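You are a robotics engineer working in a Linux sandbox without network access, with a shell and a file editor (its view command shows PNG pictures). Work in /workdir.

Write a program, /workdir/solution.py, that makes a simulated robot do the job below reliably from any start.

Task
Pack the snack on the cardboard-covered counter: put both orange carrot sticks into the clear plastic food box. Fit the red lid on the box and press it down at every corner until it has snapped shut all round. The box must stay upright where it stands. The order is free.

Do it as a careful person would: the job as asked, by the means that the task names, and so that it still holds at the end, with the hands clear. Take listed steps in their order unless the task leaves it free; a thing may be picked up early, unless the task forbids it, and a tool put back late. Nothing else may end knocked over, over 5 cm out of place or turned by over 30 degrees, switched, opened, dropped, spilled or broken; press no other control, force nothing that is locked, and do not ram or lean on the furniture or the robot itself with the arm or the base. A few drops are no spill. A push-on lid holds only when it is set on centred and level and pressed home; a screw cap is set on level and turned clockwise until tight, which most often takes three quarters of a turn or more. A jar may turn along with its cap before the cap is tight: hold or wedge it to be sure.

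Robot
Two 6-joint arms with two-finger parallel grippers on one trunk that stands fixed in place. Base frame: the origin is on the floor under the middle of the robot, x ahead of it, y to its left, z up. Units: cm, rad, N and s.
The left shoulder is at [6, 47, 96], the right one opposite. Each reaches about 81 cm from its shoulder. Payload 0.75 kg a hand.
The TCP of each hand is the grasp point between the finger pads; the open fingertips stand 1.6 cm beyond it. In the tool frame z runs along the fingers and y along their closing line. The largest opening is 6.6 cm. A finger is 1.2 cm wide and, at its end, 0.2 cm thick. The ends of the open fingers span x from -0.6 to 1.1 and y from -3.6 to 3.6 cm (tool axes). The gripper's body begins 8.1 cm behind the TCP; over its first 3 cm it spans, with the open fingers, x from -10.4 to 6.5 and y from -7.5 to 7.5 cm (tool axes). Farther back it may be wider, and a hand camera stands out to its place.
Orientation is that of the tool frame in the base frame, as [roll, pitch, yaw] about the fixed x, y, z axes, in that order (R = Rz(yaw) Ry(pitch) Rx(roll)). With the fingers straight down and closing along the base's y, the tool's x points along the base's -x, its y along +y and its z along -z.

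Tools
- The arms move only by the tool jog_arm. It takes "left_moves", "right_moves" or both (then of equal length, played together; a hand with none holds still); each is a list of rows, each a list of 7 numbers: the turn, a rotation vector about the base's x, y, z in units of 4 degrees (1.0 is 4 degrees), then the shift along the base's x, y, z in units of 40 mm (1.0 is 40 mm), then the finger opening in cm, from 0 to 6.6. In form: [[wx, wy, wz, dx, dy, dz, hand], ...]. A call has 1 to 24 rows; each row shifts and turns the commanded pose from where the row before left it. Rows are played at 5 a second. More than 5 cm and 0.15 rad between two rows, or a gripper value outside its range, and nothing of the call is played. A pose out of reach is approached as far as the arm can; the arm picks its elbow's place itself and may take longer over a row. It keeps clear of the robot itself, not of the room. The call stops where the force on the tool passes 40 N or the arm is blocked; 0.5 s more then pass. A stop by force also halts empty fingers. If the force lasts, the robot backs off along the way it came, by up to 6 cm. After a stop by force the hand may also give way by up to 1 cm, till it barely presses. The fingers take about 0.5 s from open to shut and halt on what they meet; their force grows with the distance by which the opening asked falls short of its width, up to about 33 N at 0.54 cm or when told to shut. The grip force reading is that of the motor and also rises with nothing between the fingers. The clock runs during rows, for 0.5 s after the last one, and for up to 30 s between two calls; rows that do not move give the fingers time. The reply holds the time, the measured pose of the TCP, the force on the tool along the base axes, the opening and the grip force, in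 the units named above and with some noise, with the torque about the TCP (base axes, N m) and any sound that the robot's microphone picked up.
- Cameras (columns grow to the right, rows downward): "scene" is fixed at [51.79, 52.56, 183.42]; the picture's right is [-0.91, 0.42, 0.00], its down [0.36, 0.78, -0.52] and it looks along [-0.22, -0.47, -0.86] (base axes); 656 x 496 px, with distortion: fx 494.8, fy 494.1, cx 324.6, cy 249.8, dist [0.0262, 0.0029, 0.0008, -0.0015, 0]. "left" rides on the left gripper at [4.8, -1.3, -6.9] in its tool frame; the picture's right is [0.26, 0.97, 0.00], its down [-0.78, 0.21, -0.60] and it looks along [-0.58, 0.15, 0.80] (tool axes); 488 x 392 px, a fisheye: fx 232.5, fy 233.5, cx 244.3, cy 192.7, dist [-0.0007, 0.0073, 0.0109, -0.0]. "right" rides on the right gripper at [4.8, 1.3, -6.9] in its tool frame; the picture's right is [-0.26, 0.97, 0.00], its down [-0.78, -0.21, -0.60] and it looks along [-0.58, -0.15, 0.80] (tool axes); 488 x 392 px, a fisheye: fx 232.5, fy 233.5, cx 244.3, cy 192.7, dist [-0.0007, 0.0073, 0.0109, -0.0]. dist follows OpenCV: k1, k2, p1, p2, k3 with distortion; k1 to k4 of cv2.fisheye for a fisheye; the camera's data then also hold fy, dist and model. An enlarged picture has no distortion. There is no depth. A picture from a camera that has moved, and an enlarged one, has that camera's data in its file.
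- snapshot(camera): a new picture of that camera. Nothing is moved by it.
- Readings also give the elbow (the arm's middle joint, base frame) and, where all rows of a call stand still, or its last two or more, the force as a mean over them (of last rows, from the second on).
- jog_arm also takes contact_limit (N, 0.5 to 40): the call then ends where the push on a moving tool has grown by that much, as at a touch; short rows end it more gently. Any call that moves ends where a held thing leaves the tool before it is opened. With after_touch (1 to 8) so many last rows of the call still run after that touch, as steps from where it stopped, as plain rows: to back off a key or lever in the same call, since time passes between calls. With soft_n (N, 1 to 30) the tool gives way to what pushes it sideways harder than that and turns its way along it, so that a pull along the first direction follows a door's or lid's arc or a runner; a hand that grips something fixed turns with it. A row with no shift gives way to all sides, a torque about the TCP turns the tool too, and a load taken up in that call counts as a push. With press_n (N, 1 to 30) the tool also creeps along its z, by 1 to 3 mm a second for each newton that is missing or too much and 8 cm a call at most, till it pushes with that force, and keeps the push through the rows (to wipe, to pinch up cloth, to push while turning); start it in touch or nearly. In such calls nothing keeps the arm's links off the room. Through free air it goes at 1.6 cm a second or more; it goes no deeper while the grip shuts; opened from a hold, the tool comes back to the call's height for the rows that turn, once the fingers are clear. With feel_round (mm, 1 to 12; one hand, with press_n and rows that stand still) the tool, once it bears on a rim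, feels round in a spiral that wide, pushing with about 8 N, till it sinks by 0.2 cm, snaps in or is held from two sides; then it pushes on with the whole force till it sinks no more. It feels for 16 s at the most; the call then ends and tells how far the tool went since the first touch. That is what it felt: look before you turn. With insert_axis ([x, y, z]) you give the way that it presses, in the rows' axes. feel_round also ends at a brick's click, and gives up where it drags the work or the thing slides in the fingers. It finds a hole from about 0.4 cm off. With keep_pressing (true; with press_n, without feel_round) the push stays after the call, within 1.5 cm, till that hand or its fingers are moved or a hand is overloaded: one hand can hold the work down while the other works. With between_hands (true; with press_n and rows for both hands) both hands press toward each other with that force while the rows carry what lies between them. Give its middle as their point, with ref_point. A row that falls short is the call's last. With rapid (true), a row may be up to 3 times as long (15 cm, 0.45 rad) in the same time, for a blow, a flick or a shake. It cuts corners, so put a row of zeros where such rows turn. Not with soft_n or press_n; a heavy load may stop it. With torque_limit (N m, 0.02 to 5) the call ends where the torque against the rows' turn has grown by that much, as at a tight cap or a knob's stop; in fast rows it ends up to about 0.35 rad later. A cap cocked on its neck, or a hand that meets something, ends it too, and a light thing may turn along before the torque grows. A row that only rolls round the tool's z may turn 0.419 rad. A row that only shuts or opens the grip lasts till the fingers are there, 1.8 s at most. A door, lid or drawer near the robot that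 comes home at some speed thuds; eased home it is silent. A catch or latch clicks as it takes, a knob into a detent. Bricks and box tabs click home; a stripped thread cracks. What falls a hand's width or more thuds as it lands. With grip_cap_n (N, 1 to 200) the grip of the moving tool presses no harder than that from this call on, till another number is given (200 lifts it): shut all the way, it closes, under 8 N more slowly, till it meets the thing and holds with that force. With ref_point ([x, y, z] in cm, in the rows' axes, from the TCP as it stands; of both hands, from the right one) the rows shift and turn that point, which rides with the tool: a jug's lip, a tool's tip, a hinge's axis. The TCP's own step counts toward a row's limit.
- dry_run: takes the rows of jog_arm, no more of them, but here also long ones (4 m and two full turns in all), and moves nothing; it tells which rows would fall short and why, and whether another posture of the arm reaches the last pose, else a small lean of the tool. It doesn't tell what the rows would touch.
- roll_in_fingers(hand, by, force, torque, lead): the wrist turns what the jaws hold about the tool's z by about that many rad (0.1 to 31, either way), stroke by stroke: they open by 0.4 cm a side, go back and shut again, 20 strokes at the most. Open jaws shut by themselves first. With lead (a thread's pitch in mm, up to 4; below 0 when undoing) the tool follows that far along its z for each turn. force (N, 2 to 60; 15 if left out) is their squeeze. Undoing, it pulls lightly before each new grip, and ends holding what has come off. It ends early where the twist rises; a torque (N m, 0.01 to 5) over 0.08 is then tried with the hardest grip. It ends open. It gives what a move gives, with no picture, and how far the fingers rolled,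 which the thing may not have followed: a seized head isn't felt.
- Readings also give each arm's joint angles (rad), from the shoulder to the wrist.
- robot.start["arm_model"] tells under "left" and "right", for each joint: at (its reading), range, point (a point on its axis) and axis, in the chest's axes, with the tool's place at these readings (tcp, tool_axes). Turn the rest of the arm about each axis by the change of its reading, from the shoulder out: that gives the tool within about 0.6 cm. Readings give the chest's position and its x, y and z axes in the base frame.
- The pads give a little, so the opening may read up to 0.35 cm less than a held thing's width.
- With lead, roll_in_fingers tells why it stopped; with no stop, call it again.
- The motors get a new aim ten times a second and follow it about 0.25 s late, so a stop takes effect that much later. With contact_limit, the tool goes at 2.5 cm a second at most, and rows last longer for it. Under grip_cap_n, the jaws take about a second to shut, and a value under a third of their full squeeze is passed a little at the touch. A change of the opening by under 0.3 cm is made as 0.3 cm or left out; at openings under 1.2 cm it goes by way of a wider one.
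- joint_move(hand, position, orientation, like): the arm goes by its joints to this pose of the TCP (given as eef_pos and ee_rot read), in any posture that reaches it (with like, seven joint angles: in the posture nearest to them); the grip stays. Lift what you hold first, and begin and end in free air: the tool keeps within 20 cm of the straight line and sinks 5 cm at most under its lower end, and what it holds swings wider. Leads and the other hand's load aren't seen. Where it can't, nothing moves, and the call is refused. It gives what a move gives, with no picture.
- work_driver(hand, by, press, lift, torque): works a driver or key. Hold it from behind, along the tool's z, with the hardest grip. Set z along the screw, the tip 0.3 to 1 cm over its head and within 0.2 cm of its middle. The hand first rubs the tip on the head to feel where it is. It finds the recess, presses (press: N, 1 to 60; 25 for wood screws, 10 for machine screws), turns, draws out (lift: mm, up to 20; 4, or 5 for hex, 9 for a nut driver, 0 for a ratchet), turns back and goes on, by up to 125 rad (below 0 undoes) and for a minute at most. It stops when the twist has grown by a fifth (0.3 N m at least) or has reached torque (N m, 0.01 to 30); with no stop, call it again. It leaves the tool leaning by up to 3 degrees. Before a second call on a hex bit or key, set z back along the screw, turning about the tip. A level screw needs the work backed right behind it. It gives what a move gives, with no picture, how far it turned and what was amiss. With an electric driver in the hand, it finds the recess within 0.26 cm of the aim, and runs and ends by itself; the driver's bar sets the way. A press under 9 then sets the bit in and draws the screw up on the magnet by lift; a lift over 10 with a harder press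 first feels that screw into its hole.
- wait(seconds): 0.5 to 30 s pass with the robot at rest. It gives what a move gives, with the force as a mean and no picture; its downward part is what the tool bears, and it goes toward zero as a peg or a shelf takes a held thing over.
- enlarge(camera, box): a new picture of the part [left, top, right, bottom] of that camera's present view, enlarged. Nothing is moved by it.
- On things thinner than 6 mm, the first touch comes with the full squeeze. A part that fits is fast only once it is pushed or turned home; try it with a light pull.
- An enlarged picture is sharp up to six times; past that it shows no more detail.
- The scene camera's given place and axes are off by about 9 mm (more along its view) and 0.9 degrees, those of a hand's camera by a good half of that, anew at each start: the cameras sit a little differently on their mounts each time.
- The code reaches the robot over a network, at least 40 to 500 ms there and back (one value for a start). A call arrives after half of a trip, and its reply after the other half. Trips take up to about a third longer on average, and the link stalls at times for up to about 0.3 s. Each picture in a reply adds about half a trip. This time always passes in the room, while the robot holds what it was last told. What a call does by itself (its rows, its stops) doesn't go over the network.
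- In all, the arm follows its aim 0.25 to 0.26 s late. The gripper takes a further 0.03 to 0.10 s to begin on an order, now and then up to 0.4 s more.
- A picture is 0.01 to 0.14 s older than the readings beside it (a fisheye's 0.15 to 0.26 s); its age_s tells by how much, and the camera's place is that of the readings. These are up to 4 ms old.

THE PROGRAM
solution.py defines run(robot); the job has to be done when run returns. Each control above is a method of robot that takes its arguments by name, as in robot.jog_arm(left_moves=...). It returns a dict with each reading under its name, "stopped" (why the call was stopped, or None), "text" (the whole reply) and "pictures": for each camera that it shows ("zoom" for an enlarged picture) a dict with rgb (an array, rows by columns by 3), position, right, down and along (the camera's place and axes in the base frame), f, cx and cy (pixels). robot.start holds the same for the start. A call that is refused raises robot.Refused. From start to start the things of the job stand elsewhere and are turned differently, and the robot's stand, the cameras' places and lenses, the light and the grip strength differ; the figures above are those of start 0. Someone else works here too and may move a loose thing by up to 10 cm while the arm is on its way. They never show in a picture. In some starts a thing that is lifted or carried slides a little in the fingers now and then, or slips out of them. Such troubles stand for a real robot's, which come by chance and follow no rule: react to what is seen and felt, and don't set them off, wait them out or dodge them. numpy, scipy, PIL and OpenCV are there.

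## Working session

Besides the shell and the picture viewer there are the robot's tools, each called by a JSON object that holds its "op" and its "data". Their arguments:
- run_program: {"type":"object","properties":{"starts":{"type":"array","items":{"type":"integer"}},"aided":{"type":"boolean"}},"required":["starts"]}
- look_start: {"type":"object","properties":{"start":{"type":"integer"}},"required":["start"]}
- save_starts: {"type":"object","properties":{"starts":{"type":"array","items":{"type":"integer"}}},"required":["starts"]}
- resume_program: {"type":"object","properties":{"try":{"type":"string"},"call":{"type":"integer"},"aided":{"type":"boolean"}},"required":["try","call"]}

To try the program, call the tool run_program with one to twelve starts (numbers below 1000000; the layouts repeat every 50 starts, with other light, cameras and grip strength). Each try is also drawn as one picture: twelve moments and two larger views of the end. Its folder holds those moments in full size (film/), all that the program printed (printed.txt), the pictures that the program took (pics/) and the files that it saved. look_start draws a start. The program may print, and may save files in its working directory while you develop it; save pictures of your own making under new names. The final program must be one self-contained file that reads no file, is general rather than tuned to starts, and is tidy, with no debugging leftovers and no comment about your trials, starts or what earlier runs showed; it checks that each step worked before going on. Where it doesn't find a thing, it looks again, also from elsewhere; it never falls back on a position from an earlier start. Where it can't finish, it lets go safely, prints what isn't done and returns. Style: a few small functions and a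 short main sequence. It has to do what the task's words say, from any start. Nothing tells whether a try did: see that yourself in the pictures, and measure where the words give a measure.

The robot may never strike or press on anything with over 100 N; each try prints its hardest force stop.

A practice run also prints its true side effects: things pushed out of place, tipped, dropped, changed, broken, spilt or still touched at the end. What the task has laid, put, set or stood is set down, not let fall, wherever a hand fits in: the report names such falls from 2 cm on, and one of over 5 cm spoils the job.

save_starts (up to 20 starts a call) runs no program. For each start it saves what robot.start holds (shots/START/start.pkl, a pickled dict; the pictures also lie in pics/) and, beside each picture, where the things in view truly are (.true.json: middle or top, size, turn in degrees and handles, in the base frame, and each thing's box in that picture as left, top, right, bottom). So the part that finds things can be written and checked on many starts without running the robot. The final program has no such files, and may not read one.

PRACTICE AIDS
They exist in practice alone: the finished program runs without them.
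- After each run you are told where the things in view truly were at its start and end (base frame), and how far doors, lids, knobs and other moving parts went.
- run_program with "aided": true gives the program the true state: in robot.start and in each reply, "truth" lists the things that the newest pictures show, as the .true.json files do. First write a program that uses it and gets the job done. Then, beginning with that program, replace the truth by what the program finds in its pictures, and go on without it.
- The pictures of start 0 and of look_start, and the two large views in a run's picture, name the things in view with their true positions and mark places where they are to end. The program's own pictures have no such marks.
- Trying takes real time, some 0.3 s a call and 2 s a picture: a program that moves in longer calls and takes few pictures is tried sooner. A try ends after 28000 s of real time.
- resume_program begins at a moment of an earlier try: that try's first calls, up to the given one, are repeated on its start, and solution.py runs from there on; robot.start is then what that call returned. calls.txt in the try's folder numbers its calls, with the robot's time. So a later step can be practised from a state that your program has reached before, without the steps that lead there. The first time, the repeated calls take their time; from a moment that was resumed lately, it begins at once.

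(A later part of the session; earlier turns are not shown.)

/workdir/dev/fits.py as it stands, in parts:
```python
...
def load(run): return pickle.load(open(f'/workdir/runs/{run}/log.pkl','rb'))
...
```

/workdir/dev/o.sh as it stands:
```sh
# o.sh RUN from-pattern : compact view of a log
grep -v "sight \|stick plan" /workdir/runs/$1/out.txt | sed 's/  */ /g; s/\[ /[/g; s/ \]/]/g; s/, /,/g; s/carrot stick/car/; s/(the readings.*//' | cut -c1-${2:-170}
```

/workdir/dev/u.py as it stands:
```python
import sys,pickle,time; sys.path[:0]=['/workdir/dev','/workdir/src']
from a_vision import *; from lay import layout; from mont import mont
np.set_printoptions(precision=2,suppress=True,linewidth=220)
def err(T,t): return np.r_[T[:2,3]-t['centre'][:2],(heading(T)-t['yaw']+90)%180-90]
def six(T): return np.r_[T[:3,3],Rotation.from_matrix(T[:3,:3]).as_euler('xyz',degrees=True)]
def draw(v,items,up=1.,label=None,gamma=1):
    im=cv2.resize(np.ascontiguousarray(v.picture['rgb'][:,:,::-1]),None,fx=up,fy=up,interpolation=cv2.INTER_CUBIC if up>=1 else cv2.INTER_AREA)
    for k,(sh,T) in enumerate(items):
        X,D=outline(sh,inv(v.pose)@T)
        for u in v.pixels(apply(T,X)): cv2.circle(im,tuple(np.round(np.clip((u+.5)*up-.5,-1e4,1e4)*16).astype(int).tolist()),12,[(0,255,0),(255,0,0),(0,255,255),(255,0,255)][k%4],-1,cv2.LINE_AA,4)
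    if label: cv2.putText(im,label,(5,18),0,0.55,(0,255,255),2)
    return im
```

{"op": "run_program", "data": {"starts": [52,53,54,56,57,60,61,62,63,64], "aided": true}}

```text
start 52: the program ran to its end; ended at 474 s after 310 calls; force stops 0; side effects: none; picture: runs/026_start52/film.png
truly, at the start (base frame, cm): carrot stick middle [47.3, 23.0, 92.0], turned -162.0 degrees; food box middle [47.1, -8.4, 94.5], turned 79.0 degrees; carrot stick middle [32.9, 23.6, 92.0], turned 142.0 degrees; lid middle [36.0, -27.0, 93.3], turned -90.0 degrees; battery pack middle [56.9, 1.0, 94.1], turned -90.0 degrees; outer right hinge screw middle [59.7, 13.6, 94.6], slid to 0.0 (shut 0.0, open 1.2); inner right hinge screw middle [59.7, 18.4, 94.6], slid to 0.0 (shut 0.0, open 1.2); right door hinge middle [61.8, 16.0, 93.8], slid to -0.0 (shut 0.0, open 0.8)
truly, at the end (base frame, cm): carrot stick middle [44.0, -8.2, 92.5], turned 77.0 degrees; food box middle [45.5, -8.5, 94.5], turned 79.0 degrees; carrot stick middle [46.0, -8.4, 92.4], turned 78.0 degrees; countertop sample middle [43.0, -68.5, 94.5], turned -90.0 degrees; countertop sample middle [43.0, -68.6, 92.5], turned -92.0 degrees
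truly, parts that move: outer right hinge screw slides from 0 (shut) to 12 (open) mm: 0 at the start, 0 to 0 on the way, 0 at the end; inner right hinge screw slides from 0 (shut) to 12 (open) mm: 0 at the start, 0 to 0 on the way, 0 at the end; right door hinge slides from 0 (shut) to 8 (open) mm: -0 at the start, -0 to -0 on the way, -0 at the end; cordless driver trigger slides from 0 (shut) to 8 (open) mm: -0 at the start, -0 to -0 on the way, -0 at the end; driver bit turns from 0 (shut) to 360 (open) degrees: -0 at the start, -0 to -0 on the way, -0 at the end; driver direction switch turns from 0 (shut) to 50 (open) degrees: 0 at the start, 0 to 0 on the way, 0 at the end; outer left hinge screw slides from 0 (shut) to 12 (open) mm: 0 at the start, 0 to 0 on the way, 0 at the end; left door hinge slides from 0 (shut) to 8 (open) mm: -0 at the start, -0 to -0 on the way, -0 at the end
! sticks seen 0.00 0 31.8
! sticks seen 0.00 0 107.3
! sticks seen 0.93 1 166.9
! sticks seen 0.89 1 243.2
! sticks seen 1.05 2 307.2
! end 310 474.0

start 53: the program ran to its end; ended at 659 s after 405 calls; force stops 1, the hardest at 40 N; side effects: none; picture: runs/026_start53/film.png
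truly, at the start (base frame, cm): carrot stick middle [47.3, 17.2, 92.0], turned -112.0 degrees; food box middle [46.3, -1.7, 94.5], turned -55.0 degrees; carrot stick middle [38.3, 16.5, 92.0], turned -16.0 degrees; lid middle [41.0, -22.0, 93.3], turned -90.0 degrees; battery pack middle [61.9, 6.0, 94.1], turned -90.0 degrees
truly, at the end (base frame, cm): carrot stick middle [43.9, 0.2, 93.5], turned -57.0 degrees; food box middle [44.9, -1.0, 94.5], turned -55.0 degrees; carrot stick middle [45.3, -1.2, 92.4], turned -56.0 degrees; countertop sample middle [48.0, -63.5, 94.5], turned -90.0 degrees; countertop sample middle [48.0, -63.6, 92.5], turned -92.0 degrees
truly, parts that move: cordless driver trigger slides from 0 (shut) to 8 (open) mm: -0 at the start, -0 to -0 on the way, -0 at the end; driver bit turns from 0 (shut) to 360 (open) degrees: -0 at the start, -0 to -0 on the way, -0 at the end; right door hinge slides from 0 (shut) to 8 (open) mm: -0 at the start, -0 to -0 on the way, -0 at the end; outer right hinge screw slides from 0 (shut) to 12 (open) mm: 0 at the start, 0 to 0 on the way, 0 at the end; inner right hinge screw slides from 0 (shut) to 12 (open) mm: 0 at the start, 0 to 0 on the way, 0 at the end; left door hinge slides from 0 (shut) to 8 (open) mm: -0 at the start, -0 to -0 on the way, -0 at the end; inner left hinge screw slides from 0 (shut) to 12 (open) mm: 0 at the start, 0 to 0 on the way, 0 at the end; outer left hinge screw slides from 0 (shut) to 12 (open) mm: 0 at the start, 0 to 0 on the way, 0 at the end
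! sticks seen 0.00 0 29.0
! the carrot stick is not held properly 38 82.7
! sticks seen 0.00 0 113.4
! sticks seen 0.72 1 193.5
! the carrot stick is not held properly 130 246.1
! sticks seen 0.79 1 279.7
! the left arm was stopped: stopped in row 1 (left hand): the force on the tool passed its limit at 40 N (the readings are from after the stop); the commanded pose is now the measured one
! sticks seen 1.49 2 379.8
! the lid does not sit level on the box 248 442.7
! the lid did not sit right 274 481.1
! end 405 659.3

start 54: the program ran to its end; ended at 411 s after 231 calls; force stops 0; side effects: none; picture: runs/026_start54/film.png
truly, at the start (base frame, cm): carrot stick middle [53.6, 32.0, 92.0], turned 76.0 degrees; food box middle [41.0, 0.3, 94.5], turned 151.0 degrees; carrot stick middle [34.8, 20.3, 92.0], turned -178.0 degrees; lid middle [36.0, -22.0, 93.3], turned -90.0 degrees; outer right hinge screw middle [59.7, 18.6, 94.6], slid to 0.0 (shut 0.0, open 1.2); battery pack middle [56.9, 6.0, 94.1], turned -90.0 degrees; inner right hinge screw middle [59.7, 23.4, 94.6], slid to 0.0 (shut 0.0, open 1.2); right door hinge middle [61.8, 21.0, 93.8], slid to -0.0 (shut 0.0, open 0.8)
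truly, at the end (base frame, cm): carrot stick middle [41.7, 0.2, 93.5], turned 150.0 degrees; food box middle [41.3, 0.1, 94.5], turned 152.0 degrees; carrot stick middle [41.2, -0.1, 92.4], turned 153.0 degrees; countertop sample middle [43.0, -63.5, 94.5], turned -90.0 degrees; countertop sample middle [43.0, -63.6, 92.5], turned -92.0 degrees; countertop sample middle [43.1, -76.1, 94.5], turned -90.0 degrees; countertop sample middle [43.1, -76.2, 92.5], turned -87.0 degrees
truly, parts that move: outer right hinge screw slides from 0 (shut) to 12 (open) mm: 0 at the start, 0 to 0 on the way, 0 at the end; inner right hinge screw slides from 0 (shut) to 12 (open) mm: 0 at the start, 0 to 0 on the way, 0 at the end; right door hinge slides from 0 (shut) to 8 (open) mm: -0 at the start, -0 to -0 on the way, -0 at the end; cordless driver trigger slides from 0 (shut) to 8 (open) mm: -0 at the start, -0 to -0 on the way, -0 at the end; driver bit turns from 0 (shut) to 360 (open) degrees: -0 at the start, -0 to -0 on the way, -0 at the end; inner left hinge screw slides from 0 (shut) to 12 (open) mm: 0 at the start, 0 to 0 on the way, 0 at the end; outer left hinge screw slides from 0 (shut) to 12 (open) mm: 0 at the start, 0 to 0 on the way, 0 at the end; left door hinge slides from 0 (shut) to 8 (open) mm: -0 at the start, -0 to -0 on the way, -0 at the end
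! sticks seen 0.00 0 32.6
! sticks seen 0.83 1 109.5
! sticks seen 1.13 2 194.2
! end 231 410.6

start 56: the program ran to its end; ended at 421 s after 236 calls; force stops 1, the hardest at 40 N; side effects: none; picture: runs/026_start56/film.png
truly, at the start (base frame, cm): carrot stick middle [27.0, 29.1, 92.0], turned 86.0 degrees; food box middle [41.2, 7.4, 94.5], turned 105.0 degrees; carrot stick middle [31.9, 39.5, 92.0], turned 66.0 degrees; countertop sample middle [38.0, -58.5, 94.5], turned -90.0 degrees; countertop sample middle [38.0, -58.6, 92.5], turned -92.0 degrees; inner right hinge screw middle [54.7, 28.4, 94.6], slid to 0.0 (shut 0.0, open 1.2); outer right hinge screw middle [54.7, 23.6, 94.6], slid to 0.0 (shut 0.0, open 1.2); countertop sample middle [38.1, -71.1, 94.5], turned -90.0 degrees; right door hinge middle [56.8, 26.0, 93.8], slid to -0.0 (shut 0.0, open 0.8); countertop sample middle [38.1, -71.2, 92.5], turned -87.0 degrees; battery pack middle [51.9, 11.0, 94.1], turned -90.0 degrees; lid middle [31.0, -17.0, 93.3], turned -90.0 degrees; left door hinge middle [56.8, 52.0, 93.8], slid to -0.0 (shut 0.0, open 0.8); quartz offcut middle [62.0, -49.0, 92.5], turned -87.0 degrees; hinged cabinet door middle [64.0, 39.0, 92.4], turned -90.0 degrees; countertop sample middle [38.1, -83.3, 94.5], turned -92.0 degrees
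truly, at the end (base frame, cm): carrot stick middle [39.1, 6.8, 93.6], turned 116.0 degrees; food box middle [40.3, 7.1, 94.5], turned 107.0 degrees; carrot stick middle [39.3, 7.0, 92.5], turned -71.0 degrees; countertop sample middle [38.0, -58.5, 94.5], turned -90.0 degrees; countertop sample middle [38.0, -58.6, 92.5], turned -92.0 degrees; countertop sample middle [38.1, -71.1, 94.5], turned -90.0 degrees; countertop sample middle [38.1, -71.2, 92.5], turned -87.0 degrees; left door hinge middle [56.8, 52.0, 93.8], slid to -0.0 (shut 0.0, open 0.8); inner right hinge screw middle [54.7, 28.4, 94.6], slid to 0.0 (shut 0.0, open 1.2)
truly, parts that move: inner right hinge screw slides from 0 (shut) to 12 (open) mm: 0 at the start, 0 to 0 on the way, 0 at the end; outer right hinge screw slides from 0 (shut) to 12 (open) mm: 0 at the start, 0 to 0 on the way, 0 at the end; right door hinge slides from 0 (shut) to 8 (open) mm: -0 at the start, -0 to -0 on the way, -0 at the end; left door hinge slides from 0 (shut) to 8 (open) mm: -0 at the start, -0 to -0 on the way, -0 at the end; cordless driver trigger slides from 0 (shut) to 8 (open) mm: -0 at the start, -0 to -0 on the way, -0 at the end; driver bit turns from 0 (shut) to 360 (open) degrees: -0 at the start, -0 to -0 on the way, -0 at the end; inner left hinge screw slides from 0 (shut) to 12 (open) mm: 0 at the start, 0 to 0 on the way, 0 at the end; outer left hinge screw slides from 0 (shut) to 12 (open) mm: 0 at the start, 0 to 0 on the way, 0 at the end
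! sticks seen 0.00 0 31.1
! sticks seen 0.89 1 114.1
! the left arm was stopped: stopped in row 1 (left hand): the force on the tool passed its limit at 40 N (the readings are from after the stop); the commanded pose is now the measured one 69 141.4
! sticks seen 0.90 1 170.2
! sticks seen 1.17 2 242.0
! end 236 421.2

start 57: the program ran to its end; ended at 672 s after 286 calls; force stops 0; side effects: none; picture: runs/026_start57/film.png
truly, at the start (base frame, cm): carrot stick middle [32.0, 21.3, 92.0], turned 82.0 degrees; food box middle [37.6, -0.3, 94.5], turned 92.0 degrees; carrot stick middle [37.9, 15.6, 92.0], turned 123.0 degrees; lid middle [36.0, -22.0, 93.3], turned -90.0 degrees; battery pack middle [56.9, 6.0, 94.1], turned -90.0 degrees; right door hinge middle [61.8, 21.0, 93.8], slid to -0.0 (shut 0.0, open 0.8)
truly, at the end (base frame, cm): carrot stick middle [38.2, -0.9, 92.4], turned 90.0 degrees; food box middle [37.6, -0.5, 94.5], turned 92.0 degrees; carrot stick middle [36.8, -0.4, 92.5], turned 88.0 degrees; countertop sample middle [43.0, -63.5, 94.5], turned -90.0 degrees; countertop sample middle [42.9, -63.6, 92.5], turned -93.0 degrees; lid middle [36.0, -22.0, 93.3], turned -90.0 degrees; countertop sample middle [43.1, -76.1, 94.5], turned -90.0 degrees; countertop sample middle [43.0, -76.2, 92.5], turned -87.0 degrees
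truly, parts that move: right door hinge slides from 0 (shut) to 8 (open) mm: -0 at the start, -0 to -0 on the way, -0 at the end; outer right hinge screw slides from 0 (shut) to 12 (open) mm: 0 at the start, 0 to 0 on the way, 0 at the end; inner right hinge screw slides from 0 (shut) to 12 (open) mm: 0 at the start, 0 to 0 on the way, 0 at the end; cordless driver trigger slides from 0 (shut) to 8 (open) mm: -0 at the start, -0 to -0 on the way, -0 at the end; inner left hinge screw slides from 0 (shut) to 12 (open) mm: 0 at the start, 0 to 0 on the way, 0 at the end; outer left hinge screw slides from 0 (shut) to 12 (open) mm: 0 at the start, 0 to 0 on the way, 0 at the end; left door hinge slides from 0 (shut) to 8 (open) mm: -0 at the start, -0 to -0 on the way, -0 at the end; driver bit turns from 0 (shut) to 360 (open) degrees: -0 at the start, -0 to -0 on the way, -0 at the end
! sticks seen 0.00 0 28.7
! the carrot stick is not held properly 34 67.4
! sticks seen 0.00 0 97.2
! the box does not seem to stand level
! sticks seen 0.71 1 206.6
! the box does not seem to stand level
! sticks seen 1.63 2 315.5
! the box does not seem to stand level
! the box does not seem to stand level
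! the box does not seem to stand level
! no lid is found 177 382.0
! the box does not seem to stand level
! the box does not seem to stand level
! the box does not seem to stand level
! no lid is found 204 450.7
! the box does not seem to stand level
! the box does not seem to stand level
! the box does not seem to stand level
! no lid is found 231 522.1
! the box does not seem to stand level
! the box does not seem to stand level
! the box does not seem to stand level
! no lid is found 258 592.3
! the box does not seem to stand level
! the box does not seem to stand level
! the box does not seem to stand level
! no lid is found 285 662.9
! Not done: the carrot sticks are in the box, but the lid is not shut.
! end 286 671.5

start 60: the program ran to its end; ended at 744 s after 410 calls; force stops 0; side effects: none; picture: runs/026_start60/film.png
truly, at the start (base frame, cm): carrot stick middle [50.4, 14.7, 92.0], turned -33.0 degrees; food box middle [40.8, -3.8, 94.5], turned -88.0 degrees; carrot stick middle [32.7, 19.2, 92.0], turned -138.0 degrees; lid middle [36.0, -27.0, 93.3], turned -90.0 degrees; battery pack middle [56.9, 1.0, 94.1], turned -90.0 degrees; outer right hinge screw middle [59.7, 13.6, 94.6], slid to 0.0 (shut 0.0, open 1.2); inner right hinge screw middle [59.7, 18.4, 94.6], slid to 0.0 (shut 0.0, open 1.2); right door hinge middle [61.8, 16.0, 93.8], slid to -0.0 (shut 0.0, open 0.8)
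truly, at the end (base frame, cm): carrot stick middle [40.5, -4.0, 93.5], turned -86.0 degrees; food box middle [40.6, -3.6, 94.5], turned -86.0 degrees; carrot stick middle [40.6, -3.7, 92.4], turned -91.0 degrees; lid middle [37.1, -26.9, 93.3], turned -90.0 degrees; countertop sample middle [43.0, -68.5, 94.5], turned -90.0 degrees; countertop sample middle [43.0, -68.6, 92.5], turned -92.0 degrees
truly, parts that move: outer right hinge screw slides from 0 (shut) to 12 (open) mm: 0 at the start, 0 to 0 on the way, 0 at the end; inner right hinge screw slides from 0 (shut) to 12 (open) mm: 0 at the start, 0 to 0 on the way, 0 at the end; right door hinge slides from 0 (shut) to 8 (open) mm: -0 at the start, -0 to -0 on the way, -0 at the end; cordless driver trigger slides from 0 (shut) to 8 (open) mm: -0 at the start, -0 to -0 on the way, -0 at the end; driver bit turns from 0 (shut) to 360 (open) degrees: -0 at the start, -0 to -0 on the way, -0 at the end; driver direction switch turns from 0 (shut) to 50 (open) degrees: 0 at the start, 0 to 0 on the way, 0 at the end; left door hinge slides from 0 (shut) to 8 (open) mm: -0 at the start, -0 to -0 on the way, -0 at the end; inner left hinge screw slides from 0 (shut) to 12 (open) mm: 0 at the start, 0 to 0 on the way, 0 at the end
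! sticks seen 0.00 0 31.5
! the left camera does not find the carrot stick
! sticks seen 1.06 1 117.2
! the carrot stick is not held properly 80 153.1
! sticks seen 0.96 1 171.0
! the carrot stick is not held properly 110 208.4
! sticks seen 1.02 1 226.8
! the left camera does not find the carrot stick
! the left camera does not find the carrot stick
! the right camera does not find the carrot stick
! the left camera does not find the carrot stick
! the left camera does not find the carrot stick
! the right camera does not find the carrot stick
! sticks seen 1.44 2 406.3
! the lid is not held properly 243 452.6
! the lid is not held properly 285 524.4
! the lid is not held properly 325 592.3
! the lid is not held properly 364 659.9
! the right arm was stopped: stopped in row 3 (right hand): the held thing left the tool; the commanded pose is now the measured one
! the lid is not held properly 400 722.6
! Not done: the carrot sticks are in the box, but the lid is not shut.
! end 410 743.6

start 61: the program ran to its end; ended at 579 s after 312 calls; force stops 6, the hardest at 44 N; side effects: none; picture: runs/026_start61/film.png
truly, at the start (base frame, cm): carrot stick middle [44.3, 31.7, 92.0], turned 17.0 degrees; food box middle [40.2, -0.8, 94.5], turned 89.0 degrees; carrot stick middle [43.8, 24.2, 92.0], turned 40.0 degrees; countertop sample middle [43.0, -63.5, 94.5], turned -90.0 degrees; countertop sample middle [43.0, -63.6, 92.5], turned -92.0 degrees; lid middle [36.0, -22.0, 93.3], turned -90.0 degrees; battery pack middle [56.9, 6.0, 94.1], turned -90.0 degrees; countertop sample middle [43.1, -76.1, 94.5], turned -90.0 degrees; countertop sample middle [43.1, -76.2, 92.5], turned -87.0 degrees; outer right hinge screw middle [59.7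, 18.6, 94.6], slid to 0.0 (shut 0.0, open 1.2); inner right hinge screw middle [59.7, 23.4, 94.6], slid to 0.0 (shut 0.0, open 1.2); right door hinge middle [61.8, 21.0, 93.8], slid to -0.0 (shut 0.0, open 0.8); quartz offcut middle [67.0, -54.0, 92.5], turned -87.0 degrees
truly, at the end (base frame, cm): carrot stick middle [41.3, 0.8, 92.4], turned -95.0 degrees; food box middle [40.4, -0.4, 94.5], turned 90.0 degrees; carrot stick middle [44.1, 23.9, 92.0], turned 35.0 degrees; countertop sample middle [43.0, -63.5, 94.5], turned -90.0 degrees; countertop sample middle [43.0, -63.6, 92.5], turned -92.0 degrees; lid middle [36.0, -22.0, 93.3], turned -90.0 degrees; countertop sample middle [43.1, -76.1, 94.5], turned -90.0 degrees; countertop sample middle [43.1, -76.2, 92.5], turned -87.0 degrees
truly, parts that move: outer right hinge screw slides from 0 (shut) to 12 (open) mm: 0 at the start, 0 to 0 on the way, 0 at the end; inner right hinge screw slides from 0 (shut) to 12 (open) mm: 0 at the start, 0 to 0 on the way, 0 at the end; right door hinge slides from 0 (shut) to 8 (open) mm: -0 at the start, -0 to -0 on the way, -0 at the end; outer left hinge screw slides from 0 (shut) to 12 (open) mm: 0 at the start, 0 to 0 on the way, 0 at the end; inner left hinge screw slides from 0 (shut) to 12 (open) mm: 0 at the start, 0 to 0 on the way, 0 at the end; cordless driver trigger slides from 0 (shut) to 8 (open) mm: -0 at the start, -0 to -0 on the way, -0 at the end; driver bit turns from 0 (shut) to 360 (open) degrees: -0 at the start, -0 to -0 on the way, -0 at the end; left door hinge slides from 0 (shut) to 8 (open) mm: -0 at the start, -0 to -0 on the way, -0 at the end
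! sticks seen 0.00 0 31.2
! sticks seen 0.89 1 134.1
! the left arm was stopped: stopped in row 1 (left hand): the force on the tool passed its limit at 40 N (the readings are from after the stop); the commanded pose is now the measured one 87 172.1
! sticks seen 0.90 1 198.1
! the left arm was stopped: stopped in row 1 (left hand): the force on the tool passed its limit at 41 N (the readings are from after the stop); the commanded pose is now the measured one 121 233.4
! sticks seen 0.89 1 257.8
! the left arm was stopped: stopped in row 1 (left hand): the force on the tool passed its limit at 44 N (the readings are from after the stop); the commanded pose is now the measured one 156 296.1
! sticks seen 0.89 1 322.0
! the left arm was stopped: stopped in row 1 (left hand): the force on the tool passed its limit at 40 N (the readings are from after the stop); the commanded pose is now the measured one 189 357.3
! sticks seen 0.90 1 382.0
! the carrot stick is not held properly 233 437.0
! sticks seen 0.89 1 469.7
! the left arm was stopped: stopped in row 1 (left hand): the force on the tool passed its limit at 40 N (the readings are from after the stop); the commanded pose is now the measured one 270 505.9
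! sticks seen 0.90 1 531.5
! the left arm was stopped: stopped in row 1 (left hand): the force on the tool passed its limit at 40 N (the readings are from after the stop); the commanded pose is now the measured one 303 565.6
! Not done: the carrot sticks are not both in the box, and the lid is not on.
! end 312 579.0

start 62: the program ran to its end; ended at 572 s after 266 calls; force stops 1, the hardest at 40 N; side effects: none; picture: runs/026_start62/film.png
truly, at the start (base frame, cm): carrot stick middle [28.5, 23.4, 92.0], turned 20.0 degrees; food box middle [35.2, 5.0, 94.5], turned 26.0 degrees; carrot stick middle [43.0, 33.7, 92.0], turned 159.0 degrees; countertop sample middle [38.0, -58.5, 94.5], turned -90.0 degrees; countertop sample middle [38.0, -58.6, 92.5], turned -92.0 degrees; countertop sample middle [38.1, -71.1, 94.5], turned -90.0 degrees; battery pack middle [51.9, 11.0, 94.1], turned -90.0 degrees; outer right hinge screw middle [54.7, 23.6, 94.6], slid to 0.0 (shut 0.0, open 1.2); countertop sample middle [38.1, -71.2, 92.5], turned -87.0 degrees; inner right hinge screw middle [54.7, 28.4, 94.6], slid to 0.0 (shut 0.0, open 1.2); right door hinge middle [56.8, 26.0, 93.8], slid to -0.0 (shut 0.0, open 0.8); lid middle [31.0, -17.0, 93.3], turned -90.0 degrees; quartz offcut middle [62.0, -49.0, 92.5], turned -87.0 degrees; countertop sample middle [38.1, -83.3, 94.5], turned -92.0 degrees; cordless driver trigger middle [63.1, 8.2, 94.1], slid to -0.0 (shut 0.0, open 0.8); countertop sample middle [38.0, -83.2, 92.5], turned -90.0 degrees
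truly, at the end (base frame, cm): carrot stick middle [34.3, 4.2, 92.4], turned -153.0 degrees; food box middle [35.2, 4.9, 94.5], turned 26.0 degrees; carrot stick middle [35.1, 4.7, 93.5], turned -153.0 degrees; countertop sample middle [38.0, -58.5, 94.5], turned -90.0 degrees; countertop sample middle [38.0, -58.6, 92.5], turned -92.0 degrees; countertop sample middle [38.1, -71.1, 94.5], turned -90.0 degrees; countertop sample middle [38.1, -71.2, 92.5], turned -87.0 degrees; lid middle [31.0, -17.0, 93.3], turned -90.0 degrees; inner left hinge screw middle [54.7, 49.6, 94.6], slid to 0.0 (shut 0.0, open 1.2); left door hinge middle [56.8, 52.0, 93.8], slid to -0.0 (shut 0.0, open 0.8); countertop sample middle [38.1, -83.3, 94.5], turned -92.0 degrees; inner right hinge screw middle [54.7, 28.4, 94.6], slid to 0.0 (shut 0.0, open 1.2)
truly, parts that move: outer right hinge screw slides from 0 (shut) to 12 (open) mm: 0 at the start, 0 to 0 on the way, 0 at the end; inner right hinge screw slides from 0 (shut) to 12 (open) mm: 0 at the start, 0 to 0 on the way, 0 at the end; right door hinge slides from 0 (shut) to 8 (open) mm: -0 at the start, -0 to -0 on the way, -0 at the end; cordless driver trigger slides from 0 (shut) to 8 (open) mm: -0 at the start, -0 to -0 on the way, -0 at the end; inner left hinge screw slides from 0 (shut) to 12 (open) mm: 0 at the start, 0 to 0 on the way, 0 at the end; left door hinge slides from 0 (shut) to 8 (open) mm: -0 at the start, -0 to -0 on the way, -0 at the end; driver bit turns from 0 (shut) to 360 (open) degrees: -0 at the start, -0 to -0 on the way, -0 at the end; outer left hinge screw slides from 0 (shut) to 12 (open) mm: 0 at the start, 0 to 0 on the way, 0 at the end
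! sticks seen 0.00 0 31.7
! sticks seen 0.86 1 116.6
! the left arm was stopped: stopped in row 1 (left hand): the force on the tool passed its limit at 40 N (the readings are from after the stop); the commanded pose is now the measured one 86 177.1
! sticks seen 1.30 1 198.1
! the left camera does not find the carrot stick
! the right camera does not find the carrot stick
! no carrot stick is found 120 253.2
! sticks seen 1.29 1 269.9
! the left camera does not find the carrot stick
! no carrot stick is found 146 309.0
! sticks seen 1.27 1 327.1
! the left camera does not find the carrot stick
! the right camera does not find the carrot stick
! no carrot stick is found 178 380.2
! sticks seen 1.28 1 397.4
! the left camera does not find the carrot stick
! the left camera does not find the carrot stick
! no carrot stick is found 207 442.2
! sticks seen 1.28 1 458.5
! the left camera does not find the carrot stick
! the right camera does not find the carrot stick
! no carrot stick is found 239 513.4
! sticks seen 1.30 1 529.8
! the left camera does not find the carrot stick
! no carrot stick is found 265 568.5
! Not done: the carrot sticks are not both in the box, and the lid is not on.
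! end 266 571.9

start 63: the program ran to its end; ended at 476 s after 290 calls; force stops 0; side effects: none; picture: runs/026_start63/film.png
truly, at the start (base frame, cm): carrot stick middle [45.1, 15.4, 92.0], turned 32.0 degrees; food box middle [47.5, -9.7, 94.5], turned -20.0 degrees; carrot stick middle [44.2, 24.9, 92.0], turned 99.0 degrees; lid middle [41.0, -27.0, 93.3], turned -90.0 degrees; left door hinge middle [66.8, 42.0, 93.8], slid to -0.0 (shut 0.0, open 0.8); battery pack middle [61.9, 1.0, 94.1], turned -90.0 degrees
truly, at the end (base frame, cm): carrot stick middle [47.2, -10.2, 92.5], turned 159.0 degrees; food box middle [47.5, -10.9, 94.5], turned -20.0 degrees; carrot stick middle [48.4, -8.4, 92.4], turned -19.0 degrees; countertop sample middle [48.0, -68.5, 94.5], turned -90.0 degrees; countertop sample middle [47.9, -68.6, 92.5], turned -93.0 degrees
truly, parts that move: left door hinge slides from 0 (shut) to 8 (open) mm: -0 at the start, -0 to -0 on the way, -0 at the end; cordless driver trigger slides from 0 (shut) to 8 (open) mm: -0 at the start, -0 to -0 on the way, -0 at the end; outer right hinge screw slides from 0 (shut) to 12 (open) mm: 0 at the start, 0 to 0 on the way, 0 at the end; driver bit turns from 0 (shut) to 360 (open) degrees: -0 at the start, -0 to -0 on the way, -0 at the end; right door hinge slides from 0 (shut) to 8 (open) mm: -0 at the start, -0 to -0 on the way, -0 at the end; inner right hinge screw slides from 0 (shut) to 12 (open) mm: 0 at the start, 0 to 0 on the way, 0 at the end; inner left hinge screw slides from 0 (shut) to 12 (open) mm: 0 at the start, 0 to 0 on the way, 0 at the end; outer left hinge screw slides from 0 (shut) to 12 (open) mm: 0 at the start, 0 to 0 on the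 way, 0 at the end
! sticks seen 0.00 0 31.6
! sticks seen 0.00 0 111.9
! sticks seen 0.89 1 176.8
! sticks seen 0.89 1 251.7
! sticks seen 1.73 2 316.4
! end 290 476.0

start 64: the program ran to its end; ended at 408 s after 207 calls; force stops 0; side effects: none; picture: runs/026_start64/film.png
truly, at the start (base frame, cm): carrot stick middle [45.1, 25.3, 92.0], turned -71.0 degrees; food box middle [35.4, 0.8, 94.5], turned -156.0 degrees; carrot stick middle [36.4, 17.3, 92.0], turned 171.0 degrees; countertop sample middle [38.0, -58.5, 94.5], turned -90.0 degrees; countertop sample middle [38.0, -58.6, 92.5], turned -92.0 degrees; battery pack middle [51.9, 11.0, 94.1], turned -90.0 degrees; countertop sample middle [38.1, -71.1, 94.5], turned -90.0 degrees; outer right hinge screw middle [54.7, 23.6, 94.6], slid to 0.0 (shut 0.0, open 1.2); inner right hinge screw middle [54.7, 28.4, 94.6], slid to 0.0 (shut 0.0, open 1.2); countertop sample middle [38.1, -71.2, 92.5], turned -87.0 degrees; right door hinge middle [56.8, 26.0, 93.8], slid to -0.0 (shut 0.0, open 0.8); lid middle [31.0, -17.0, 93.3], turned -90.0 degrees; quartz offcut middle [62.0, -49.0, 92.5], turned -87.0 degrees; cordless driver trigger middle [63.1, 8.2, 94.1], slid to -0.0 (shut 0.0, open 0.8); cordless driver middle [62.2, 9.3, 94.1], turned -90.0 degrees; countertop sample middle [38.1, -83.3, 94.5], turned -92.0 degrees
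truly, at the end (base frame, cm): carrot stick middle [36.7, -1.7, 92.4], turned 25.0 degrees; food box middle [36.0, 0.6, 94.5], turned -158.0 degrees; carrot stick middle [36.6, 0.9, 92.5], turned -162.0 degrees; countertop sample middle [38.0, -58.5, 94.5], turned -90.0 degrees; countertop sample middle [38.0, -58.6, 92.5], turned -92.0 degrees; countertop sample middle [38.1, -71.1, 94.5], turned -90.0 degrees; countertop sample middle [38.1, -71.2, 92.5], turned -87.0 degrees; inner right hinge screw middle [54.7, 28.4, 94.6], slid to 0.0 (shut 0.0, open 1.2)
truly, parts that move: outer right hinge screw slides from 0 (shut) to 12 (open) mm: 0 at the start, 0 to 0 on the way, 0 at the end; inner right hinge screw slides from 0 (shut) to 12 (open) mm: 0 at the start, 0 to 0 on the way, 0 at the end; right door hinge slides from 0 (shut) to 8 (open) mm: -0 at the start, -0 to -0 on the way, -0 at the end; cordless driver trigger slides from 0 (shut) to 8 (open) mm: -0 at the start, -0 to -0 on the way, -0 at the end; driver bit turns from 0 (shut) to 360 (open) degrees: -0 at the start, -0 to -0 on the way, -0 at the end; driver direction switch turns from 0 (shut) to 50 (open) degrees: 0 at the start, 0 to 0 on the way, 0 at the end; inner left hinge screw slides from 0 (shut) to 12 (open) mm: 0 at the start, 0 to 0 on the way, 0 at the end; left door hinge slides from 0 (shut) to 8 (open) mm: -0 at the start, -0 to -0 on the way, -0 at the end
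! sticks seen 0.00 0 31.4
! sticks seen 0.91 1 119.7
! sticks seen 1.83 2 211.3
! end 207 408.2
```

```bash
cd /workdir; sh dev/o.sh 026_start61 190 | sed -n 1,50p
```

```text
find box [41.41 -2.23 96.37 0. 0. 88.29] right 3 4.7
 found [39.34 -0.4 97.72 0. 0. 88.82] [(40.2,-0.8,94.5,89.0,0)] skew [0.18 4.4 0.]
! sticks seen 0.00 0 31.2
find car [44.62 22.75 90.77 0. 0. 35.77] left 10 34.7
 found [44.14 31.37 91.39 0. 0. 12.46] [(44.3,31.7,92.0,17.0,0),(43.8,24.2,92.0,40.0,0)] skew [1.39 -1.61 0.]
 close car [43.89 31.35 92.59 -0.55 0.04 14.4] 0.60 [(44.3,31.7,92.0,17.0,0),(43.8,24.2,92.0,40.0,0)]
 close car [43.99 31.52 92.63 -0.7 0.16 14.96] 0.60 [(44.3,31.7,92.0,17.0,0),(43.8,24.2,92.0,40.0,0)]
 gripped 1.09 [(44.2,31.7,92.1,16.0,0),(43.8,24.2,92.0,40.0,0)]
 held car [0.07 0.1 0.06 -3.79 0.83 0.08] 0.79 1.09 [(44.3,31.7,95.6,16.0,2),(43.8,24.2,92.0,40.0,0)]
 held car [0.25 0.03 0.05 1.93 2.36 0.49] 0.89 1.09 [(29.3,1.3,111.8,87.0,10),(43.8,24.2,92.0,40.0,0)]
 close box [40.13 -0.46 97.47 0.01 -0.05 85.04] 0.60 [(40.2,-0.8,94.5,89.0,0)]
 laid 1.09 [(41.2,0.6,92.5,-95.0,11),(43.8,24.2,92.0,40.0,0)] [(40.4,-0.6,94.5,90.0,0)]
 opened [(41.3,0.6,92.4,-95.0,0),(43.8,24.2,92.0,40.0,0)] [(40.4,-0.6,94.5,90.0,0)]
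find box [39.3 -0.51 97.02 -0. 0. 84.88] right 61 120.4
 found [40. -0.05 97.74 0. 0. 90.29] [(40.4,-0.4,94.5,90.0,0)] skew [-0.49 2.64 -0.05]
! sticks seen 0.89 1 134.1
find car [44.97 22.65 91.37 0. 0. 36.52] left 68 137.7
 found [43.05 24.02 91.5 0. 0. 36.45] [(41.3,0.8,92.4,-95.0,0),(43.8,24.2,92.0,40.0,0)] skew [1.24 -0.46 -0.]
 close car [43.23 24.27 91.44 0.62 -0.91 37.54] 0.97 [(41.3,0.8,92.4,-95.0,0),(43.8,24.2,92.0,40.0,0)]
 close car [43.48 24.51 91.72 0.47 -0.27 38.09] 0.95 [(41.3,0.8,92.4,-95.0,0),(43.8,24.2,92.0,40.0,0)]
 >> 87 172.1 ['stopped in row 1 (left hand): the force on the tool passed its limit at 40 N 
! the left arm was stopped: stopped in row 1 (left hand): the force on the tool passed its limit at 40 N 
find box [39.02 -0.22 97.25 0. 0. 86.63] right 96 185.5
 found [40.01 -0.08 97.68 -0. 0. 90.28] [(40.4,-0.4,94.5,90.0,0)] skew [-0.6 2.72 -0.05]
! sticks seen 0.90 1 198.1
find car [43.05 24.02 91.5 0. 0. 36.45] left 102 201.6
 found [42.75 23.74 91.37 0. 0. 36.38] [(41.3,0.8,92.4,-95.0,0),(43.8,24.3,92.0,39.0,0)] skew [1. 0.38 0.]
 close car [43.2 24.44 91.22 0.99 -0.47 36.81] 0.93 [(41.3,0.8,92.4,-95.0,0),(43.8,24.3,92.0,39.0,0)]
 close car [43.46 24.64 91.69 0.69 0.3 37.45] 0.90 [(41.3,0.8,92.4,-95.0,0),(43.8,24.3,92.0,39.0,0)]
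 >> 121 233.4 ['stopped in row 1 (left hand): the force on the tool passed its limit at 41 N 
! the left arm was stopped: stopped in row 1 (left hand): the force on the tool passed its limit at 41 N 
find box [38.91 -0.22 97.09 0. 0. 86.88] right 130 247.0
 found [39.94 -0.06 97.73 0. 0. 90.16] [(40.4,-0.4,94.5,90.0,0)] skew [-0.43 2.83 -0.05]
! sticks seen 0.89 1 257.8
find car [42.75 23.74 91.37 0. 0. 36.38] left 136 261.4
 found [43.02 23.58 91.37 0. 0. 35.35] [(41.3,0.8,92.4,-95.0,0),(44.0,24.2,92.0,38.0,0)] skew [0.84 -0.06 0.]
 close car [43.4 24.33 91.31 0.45 -0.13 35.61] 0.91 [(41.3,0.8,92.4,-95.0,0),(44.0,24.2,92.0,38.0,0)]
 close car [43.66 24.53 91.72 0.18 0.37 36.44] 0.89 [(41.3,0.8,92.4,-95.0,0),(44.0,24.2,92.0,38.0,0)]
 >> 156 296.1 ['stopped in row 1 (left hand): the force on the tool passed its limit at 44 N 
! the left arm was stopped: stopped in row 1 (left hand): the force on the tool passed its limit at 44 N 
find box [39.03 -0.24 97.09 0. 0. 86.79] right 165 309.6
 found [40. -0.06 97.73 0. 0. 90.26] [(40.4,-0.4,94.5,90.0,0)] skew [-0.48 2.7 -0.05]
! sticks seen 0.89 1 322.0
find car [43.02 23.58 91.37 0. 0. 35.35] left 171 325.6
 found [43.55 23.8 91.33 0. 0. 35.82] [(41.3,0.8,92.4,-95.0,0),(44.1,24.3,92.0,38.0,0)] skew [1.37 -1.22 0.]
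 close car [43.66 24.37 91.45 1.14 -1.65 36.24] 0.93 [(41.3,0.8,92.4,-95.0,0),(44.1,24.3,92.0,38.0,0)]
 close car [43.77 24.55 91.78 0.8 -0.85 36.86] 0.91 [(41.3,0.8,92.4,-95.0,0),(44.1,24.3,92.0,38.0,0)]
 >> 189 357.3 ['stopped in row 1 (left hand): the force on the tool passed its limit at 40 N 
! the left arm was stopped: stopped in row 1 (left hand): the force on the tool passed its limit at 40 N 
find box [39.31 -0.12 97.11 -0. 0. 86.02] right 198 371.0
```

```bash
cd /workdir; cat dev/calls.py; cat dev/fits.py; cat dev/zz.py
```

```text
from fits import *
L=[e for e in load(sys.argv[1]) if e[0]=='call']; a,b=int(sys.argv[2]),int(sys.argv[3]); sides=sys.argv[4:] or ['left']
for i in range(a,min(b+1,len(L))):
    _,name,k,r=L[i]
    if 'left_eef_pos' not in r: print(i,name); continue
    n=len(k.get('left_moves',k.get('right_moves',[])))
    print(i,name[:3],n,r['t'],*[f"{s[0]} {np.array(r[s+'_eef_pos'])} {np.array(r[s+'_joint angles'])[[0,1,3,4,5,6]]} F{np.array(r[s+'_force']).round()} o{r[s+'_opening']}" for s in sides],[' '.join(map(str,(t['name'][:1],*t['centre'],int(t['yaw']),t['tilt']))) for t in r.get('truth',[]) if t['name'] in ('food box','lid')] if len(sys.argv)<6 else '',r['stopped'] or '')
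from u import *
SH={'red':LID,'pale':BOX,'orange':CARROT,'dark':FINGERS}
def load(run): return pickle.load(open(f'/workdir/runs/{run}/log.pkl','rb'))
def views(e):
    out=[]
    for p,T in zip(e[2]['pictures'],e[2]['poses']):
        v=View(p); v.pose=T.copy(); out.append(v)
    return out
if __name__=='__main__':
    L=load(sys.argv[1]); F=[e for e in L if e[0]=='fit']
    ns=[int(a) for a in sys.argv[2].split(',')] if len(sys.argv)>2 else None
    if ns is None:
        for i,e in enumerate(F): print(i,e[1],e[2]['n'],six(e[3][0]),'%.2f'%e[3][1],e[2]['reach'])
    else:
        ims=[]
        for i in ns:
            e=F[i]
            for v in views(e):
                up=float(sys.argv[3]) if len(sys.argv)>3 else 1.3
                ims.append(draw(v,[(SH[e[1]],e[3][0])],up*488/v.picture['rgb'].shape[1],f'{i} n{e[2]["n"]} q{e[3][1]:.2f}'))
        mont(ims,int(sys.argv[4]) if len(sys.argv)>4 else 2,'/workdir/v/a.png') if False else None
        h=max(i.shape[0] for i in ims); w=max(i.shape[1] for i in ims); c=int(sys.argv[4]) if len(sys.argv)>4 else 2
        M=np.zeros((h*((len(ims)+c-1)//c),w*c,3),np.uint8)
        for k,i in enumerate(ims): M[k//c*h:k//c*h+i.shape[0],k%c*w:k%c*w+i.shape[1]]=i
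        cv2.imwrite('/workdir/v/a.png',M)
from fits import *
ims=[]
for a in sys.argv[2:]:
    run,ns=a.split(':'); L=[e for e in load(run) if e[0]=='call']
    for n in ns.split(','):
        p=list(L[int(n)][3]['pictures'].values())[0]; im=np.ascontiguousarray(p['rgb'][:,:,::-1]); im=cv2.resize(im,(440,int(440*im.shape[0]/im.shape[1])),interpolation=cv2.INTER_AREA)
        cv2.putText(im,run[-7:]+' '+n,(5,18),0,.55,(0,255,255),2); ims.append(im)
c=int(sys.argv[1]); h=max(i.shape[0] for i in ims); M=np.zeros((h*((len(ims)+c-1)//c),440*c,3),np.uint8)
for k,i in enumerate(ims): M[k//c*h:k//c*h+i.shape[0],k%c*440:k%c*440+440]=i
cv2.imwrite('/workdir/v/a.png',M)
```

```bash
cd /workdir/dev; python3 calls.py 026_start61 76 88 left | cut -c1-170; python3 fits.py 026_start61 | awk '$3>=74 && $3<=90'; cat ff.py
```

```text
76 jog 2 161.0 l [ 39.78  21.34 100.27] [ 0.69  0.21  1.49 -0.09  1.41  1.35] F[-14.   9.  -4.] o2.77 ['f 40.4 -0.4 94.5 90 0', 'l 36.0 -22.0 93.3 -90 0'] 
77 wai 0 162.2 l [ 39.81  21.31 100.29] [ 0.69  0.21  1.49 -0.09  1.41  1.35] F[-12.  10.  -3.] o2.77 ['f 40.4 -0.4 94.5 90 0', 'l 36.0 -22.0 93.3 -90 0'] 
78 snapshot
79 jog 4 163.9 l [39.96 22.13 94.27] [ 0.68  0.26  1.64 -0.11  1.24  1.37] F[ 2. -2.  6.] o2.77 ['f 40.4 -0.4 94.5 90 0', 'l 36.0 -22.0 93.3 -90 0'] 
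80 jog 2 165.0 l [40.31 21.92 94.94] [ 0.68  0.26  1.61 -0.11  1.26  1.38] F[-13.  11.  -3.] o2.77 ['f 40.4 -0.4 94.5 90 0', 'l 36.0 -22.0 93.3 -90 0'] 
81 wai 0 166.1 l [40.34 21.9  94.96] [ 0.68  0.26  1.61 -0.11  1.26  1.38] F[-12.  10.  -2.] o2.77 ['f 40.4 -0.4 94.5 90 0', 'l 36.0 -22.0 93.3 -90 0'] 
82 snapshot
83 jog 4 167.9 l [40.79 22.34 93.13] [ 0.67  0.27  1.65 -0.12  1.19  1.36] F[ 1. -6. 20.] o2.82 ['f 40.4 -0.4 94.5 90 0', 'l 36.0 -22.0 93.3 -90 0'] 
84 jog 2 169.0 l [40.83 22.35 93.14] [ 0.66  0.27  1.65 -0.1   1.19  1.36] F[ 4. -8. 27.] o2.85 ['f 40.4 -0.4 94.5 90 0', 'l 36.0 -22.0 93.3 -90 0'] 
85 jog 2 170.1 l [40.83 22.36 93.14] [ 0.66  0.27  1.65 -0.1   1.19  1.36] F[-11.   6.  24.] o2.85 ['f 40.4 -0.4 94.5 90 0', 'l 36.0 -22.0 93.3 -90 0'] 
86 jog 2 171.2 l [40.86 22.34 93.13] [ 0.66  0.27  1.65 -0.1   1.19  1.37] F[-20.  13.  25.] o2.9 ['f 40.4 -0.4 94.5 90 0', 'l 36.0 -22.0 93.3 -90 0'] 
87 jog 3 172.1 l [40.75 22.49 93.15] [ 0.66  0.27  1.65 -0.11  1.2   1.37] F[ 3. -3.  6.] o1.89 ['f 40.4 -0.4 94.5 90 0', 'l 36.0 -22.0 93.3 -90 0'] stopped in row 1 (lef
88 jog 3 173.3 l [40.76 22.19 94.9 ] [ 0.66  0.26  1.61 -0.09  1.25  1.36] F[ 2. -2. -9.] o1.09 ['f 40.4 -0.4 94.5 90 0', 'l 36.0 -22.0 93.3 -90 0'] 
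87 orange 74 [43.05 24.02 91.5  -4.68  0.21 36.45] 0.88 1.2
88 orange 74 [40.81 22.32 91.19 -2.89 -1.29 36.6 ] 0.61 1.2
89 orange 74 [46.23 26.31 90.94 -2.65  0.71 36.32] 0.48 1.2
90 orange 78 [43.23 24.27 91.44  0.62 -0.91 37.54] 0.97 3
91 orange 82 [43.48 24.51 91.72  0.47 -0.27 38.09] 0.95 0.6
from fits import *
ims=[]
for a in sys.argv[2:]:
    run,ns=a.split(':'); F=[e for e in load(run) if e[0]=='fit']
    for n in ns.split(','):
        e=F[int(n)]; v=views(e)[0]; ims.append(draw(v,[(SH[e[1]],e[3][0])],440/v.picture['rgb'].shape[1],f'{run[-7:]} {n} n{e[2]["n"]} q{e[3][1]:.2f}'))
c=int(sys.argv[1]); h=max(i.shape[0] for i in ims); M=np.zeros((h*((len(ims)+c-1)//c),440*c,3),np.uint8)
for k,i in enumerate(ims): M[k//c*h:k//c*h+i.shape[0],k%c*440:k%c*440+i.shape[1]]=i
cv2.imwrite('/workdir/v/a.png',M)
```

```bash
cd /workdir/dev; python3 - <<'E'
from fits import *
import glob,collections
for r in sorted(glob.glob('/workdir/runs/026*')):
    L=load(r.split('/')[-1]); t=L[0][3]['truth']
    print(r[-7:],[ (x['name'][:3],x['size']) for x in t if x['name'] in('carrot stick','food box','lid')])
E
python3 fits.py 026_start61 | awk '$3>=10 && $3<=40 && $2=="orange"' | tail -8; python3 ff.py 3 026_start61:90,91
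```

```text
start52 [('car', [10.0, 1.2, 1.1]), ('foo', [16.2, 9.0, 6.1]), ('car', [10.0, 1.2, 1.1]), ('lid', [17.0, 9.8, 1.7])]
start53 [('car', [10.0, 1.2, 1.1]), ('foo', [16.2, 9.0, 6.1]), ('car', [10.0, 1.2, 1.1]), ('lid', [17.0, 9.8, 1.7])]
start54 [('car', [10.0, 1.2, 1.1]), ('foo', [16.2, 9.0, 6.1]), ('car', [10.0, 1.2, 1.1]), ('lid', [17.0, 9.8, 1.7])]
start56 [('car', [10.0, 1.2, 1.1]), ('foo', [16.2, 9.0, 6.1]), ('car', [10.0, 1.2, 1.1]), ('lid', [17.0, 9.8, 1.7])]
start57 [('car', [10.0, 1.2, 1.1]), ('foo', [16.2, 9.0, 6.1]), ('car', [10.0, 1.2, 1.1]), ('lid', [17.0, 9.8, 1.7])]
start60 [('car', [10.0, 1.2, 1.1]), ('foo', [16.2, 9.0, 6.1]), ('car', [10.0, 1.2, 1.1]), ('lid', [17.0, 9.8, 1.7])]
start61 [('car', [10.0, 1.2, 1.1]), ('foo', [16.2, 9.0, 6.1]), ('car', [10.0, 1.2, 1.1]), ('lid', [17.0, 9.8, 1.7])]
start62 [('car', [10.0, 1.2, 1.1]), ('foo', [16.2, 9.0, 6.1]), ('car', [10.0, 1.2, 1.1]), ('lid', [17.0, 9.8, 1.7])]
start63 [('car', [10.0, 1.2, 1.1]), ('foo', [16.2, 9.0, 6.1]), ('car', [10.0, 1.2, 1.1]), ('lid', [17.0, 9.8, 1.7])]
start64 [('car', [10.0, 1.2, 1.1]), ('foo', [16.2, 9.0, 6.1]), ('car', [10.0, 1.2, 1.1]), ('lid', [17.0, 9.8, 1.7])]
43 orange 19 [46.53 26.8  93.88  0.23  0.05 37.89] 0.30 1.2
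44 orange 22 [43.41 23.73 91.34 -1.58  0.1  36.78] 0.56 1.2
45 orange 22 [44.14 31.37 91.39  2.3  -1.46 12.46] 0.68 1.2
46 orange 22 [45.87 25.24 89.67 -4.59  0.24 36.58] 0.45 1.2
47 orange 22 [40.52 21.35 90.24 -4.25  0.43 36.7 ] 0.39 1.2
48 orange 27 [43.89 31.35 92.59 -0.55  0.04 14.4 ] 0.60 3
49 orange 31 [43.99 31.52 92.63 -0.7   0.16 14.96] 0.60 0.6
50 orange 39 [44.01 31.65 96.34 -4.2   1.53 14.65] 0.79 2
```

View /workdir/v/a.png

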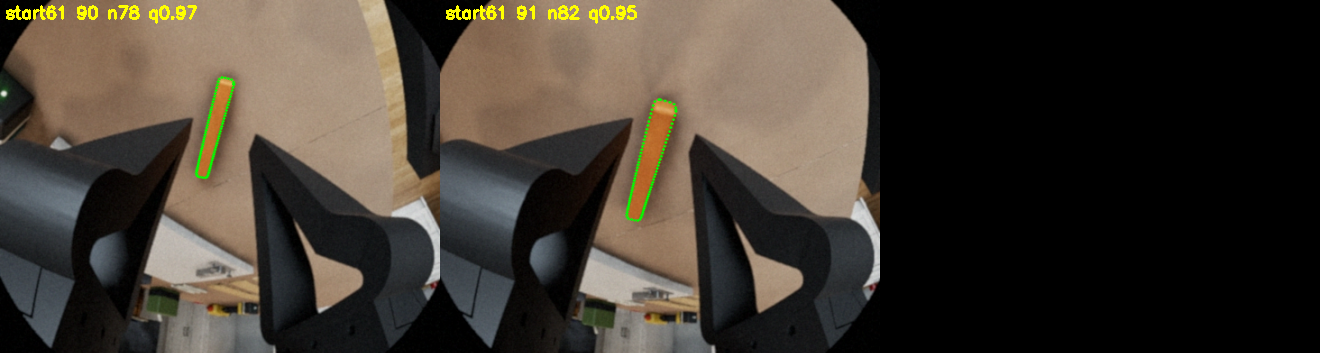

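```bash
cd /workdir/dev; python3 fits.py 026_start61 | awk '$2=="dark"'; python3 calls.py 026_start61 26 39 left | cut -c1-100;  python3 ff.py 3 026_start61:0,48,49,50,1
```

```text
0 dark 0 [  25.59   12.62  116.57  179.42   -0.31 -179.96] 0.69 1.2
1 dark 0 [  29.99  -47.12  116.3  -179.73   -0.36 -179.85] 0.63 1.2
26 wai 0 64.7 l [ 45.59  31.79 100.09] [0.33 0.29 1.39 0.07 1.55 0.54] F[ 0. -2. -8.] o2.8 ['f 40.2 
27 snapshot
28 jog 4 66.4 l [44.68 31.92 95.58] [0.34 0.28 1.54 0.08 1.4  0.57] F[13. -4.  3.] o2.8 ['f 40.2 -0.
29 jog 2 67.5 l [44.97 31.66 95.9 ] [0.34 0.28 1.53 0.09 1.4  0.56] F[-9.  3. -5.] o2.8 ['f 40.2 -0.
30 wai 0 68.7 l [45.01 31.62 95.97] [0.34 0.28 1.53 0.09 1.4  0.56] F[-8.  4. -4.] o2.8 ['f 40.2 -0.
31 snapshot
32 jog 4 70.4 l [44.85 31.85 93.81] [0.33 0.29 1.6  0.09 1.31 0.56] F[0. 0. 4.] o2.8 ['f 40.2 -0.8 9
33 jog 2 71.5 l [45.24 31.7  93.47] [0.33 0.31 1.57 0.09 1.32 0.57] F[-17.   6.  -2.] o2.8 ['f 40.2 
34 jog 2 72.5 l [45.18 31.71 93.3 ] [0.33 0.31 1.58 0.09 1.32 0.56] F[15. -5.  4.] o2.78 ['f 40.2 -0
35 jog 2 73.6 l [45.09 31.75 93.31] [0.33 0.31 1.58 0.09 1.32 0.57] F[18. -7.  2.] o2.83 ['f 40.2 -0
36 jog 3 75.1 l [44.91 31.81 93.28] [0.33 0.31 1.58 0.09 1.33 0.56] F[13. -4.  1.] o1.09 ['f 40.2 -0
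37 jog 4 76.5 l [44.94 31.82 96.9 ] [0.33 0.29 1.5  0.09 1.44 0.57] F[-0. -1. -9.] o1.09 ['f 40.2 -0
38 wai 0 77.7 l [44.95 31.81 96.99] [0.33 0.28 1.5  0.09 1.45 0.57] F[ 1. -0. -9.] o1.09 ['f 40.2 -0
39 snapshot
```

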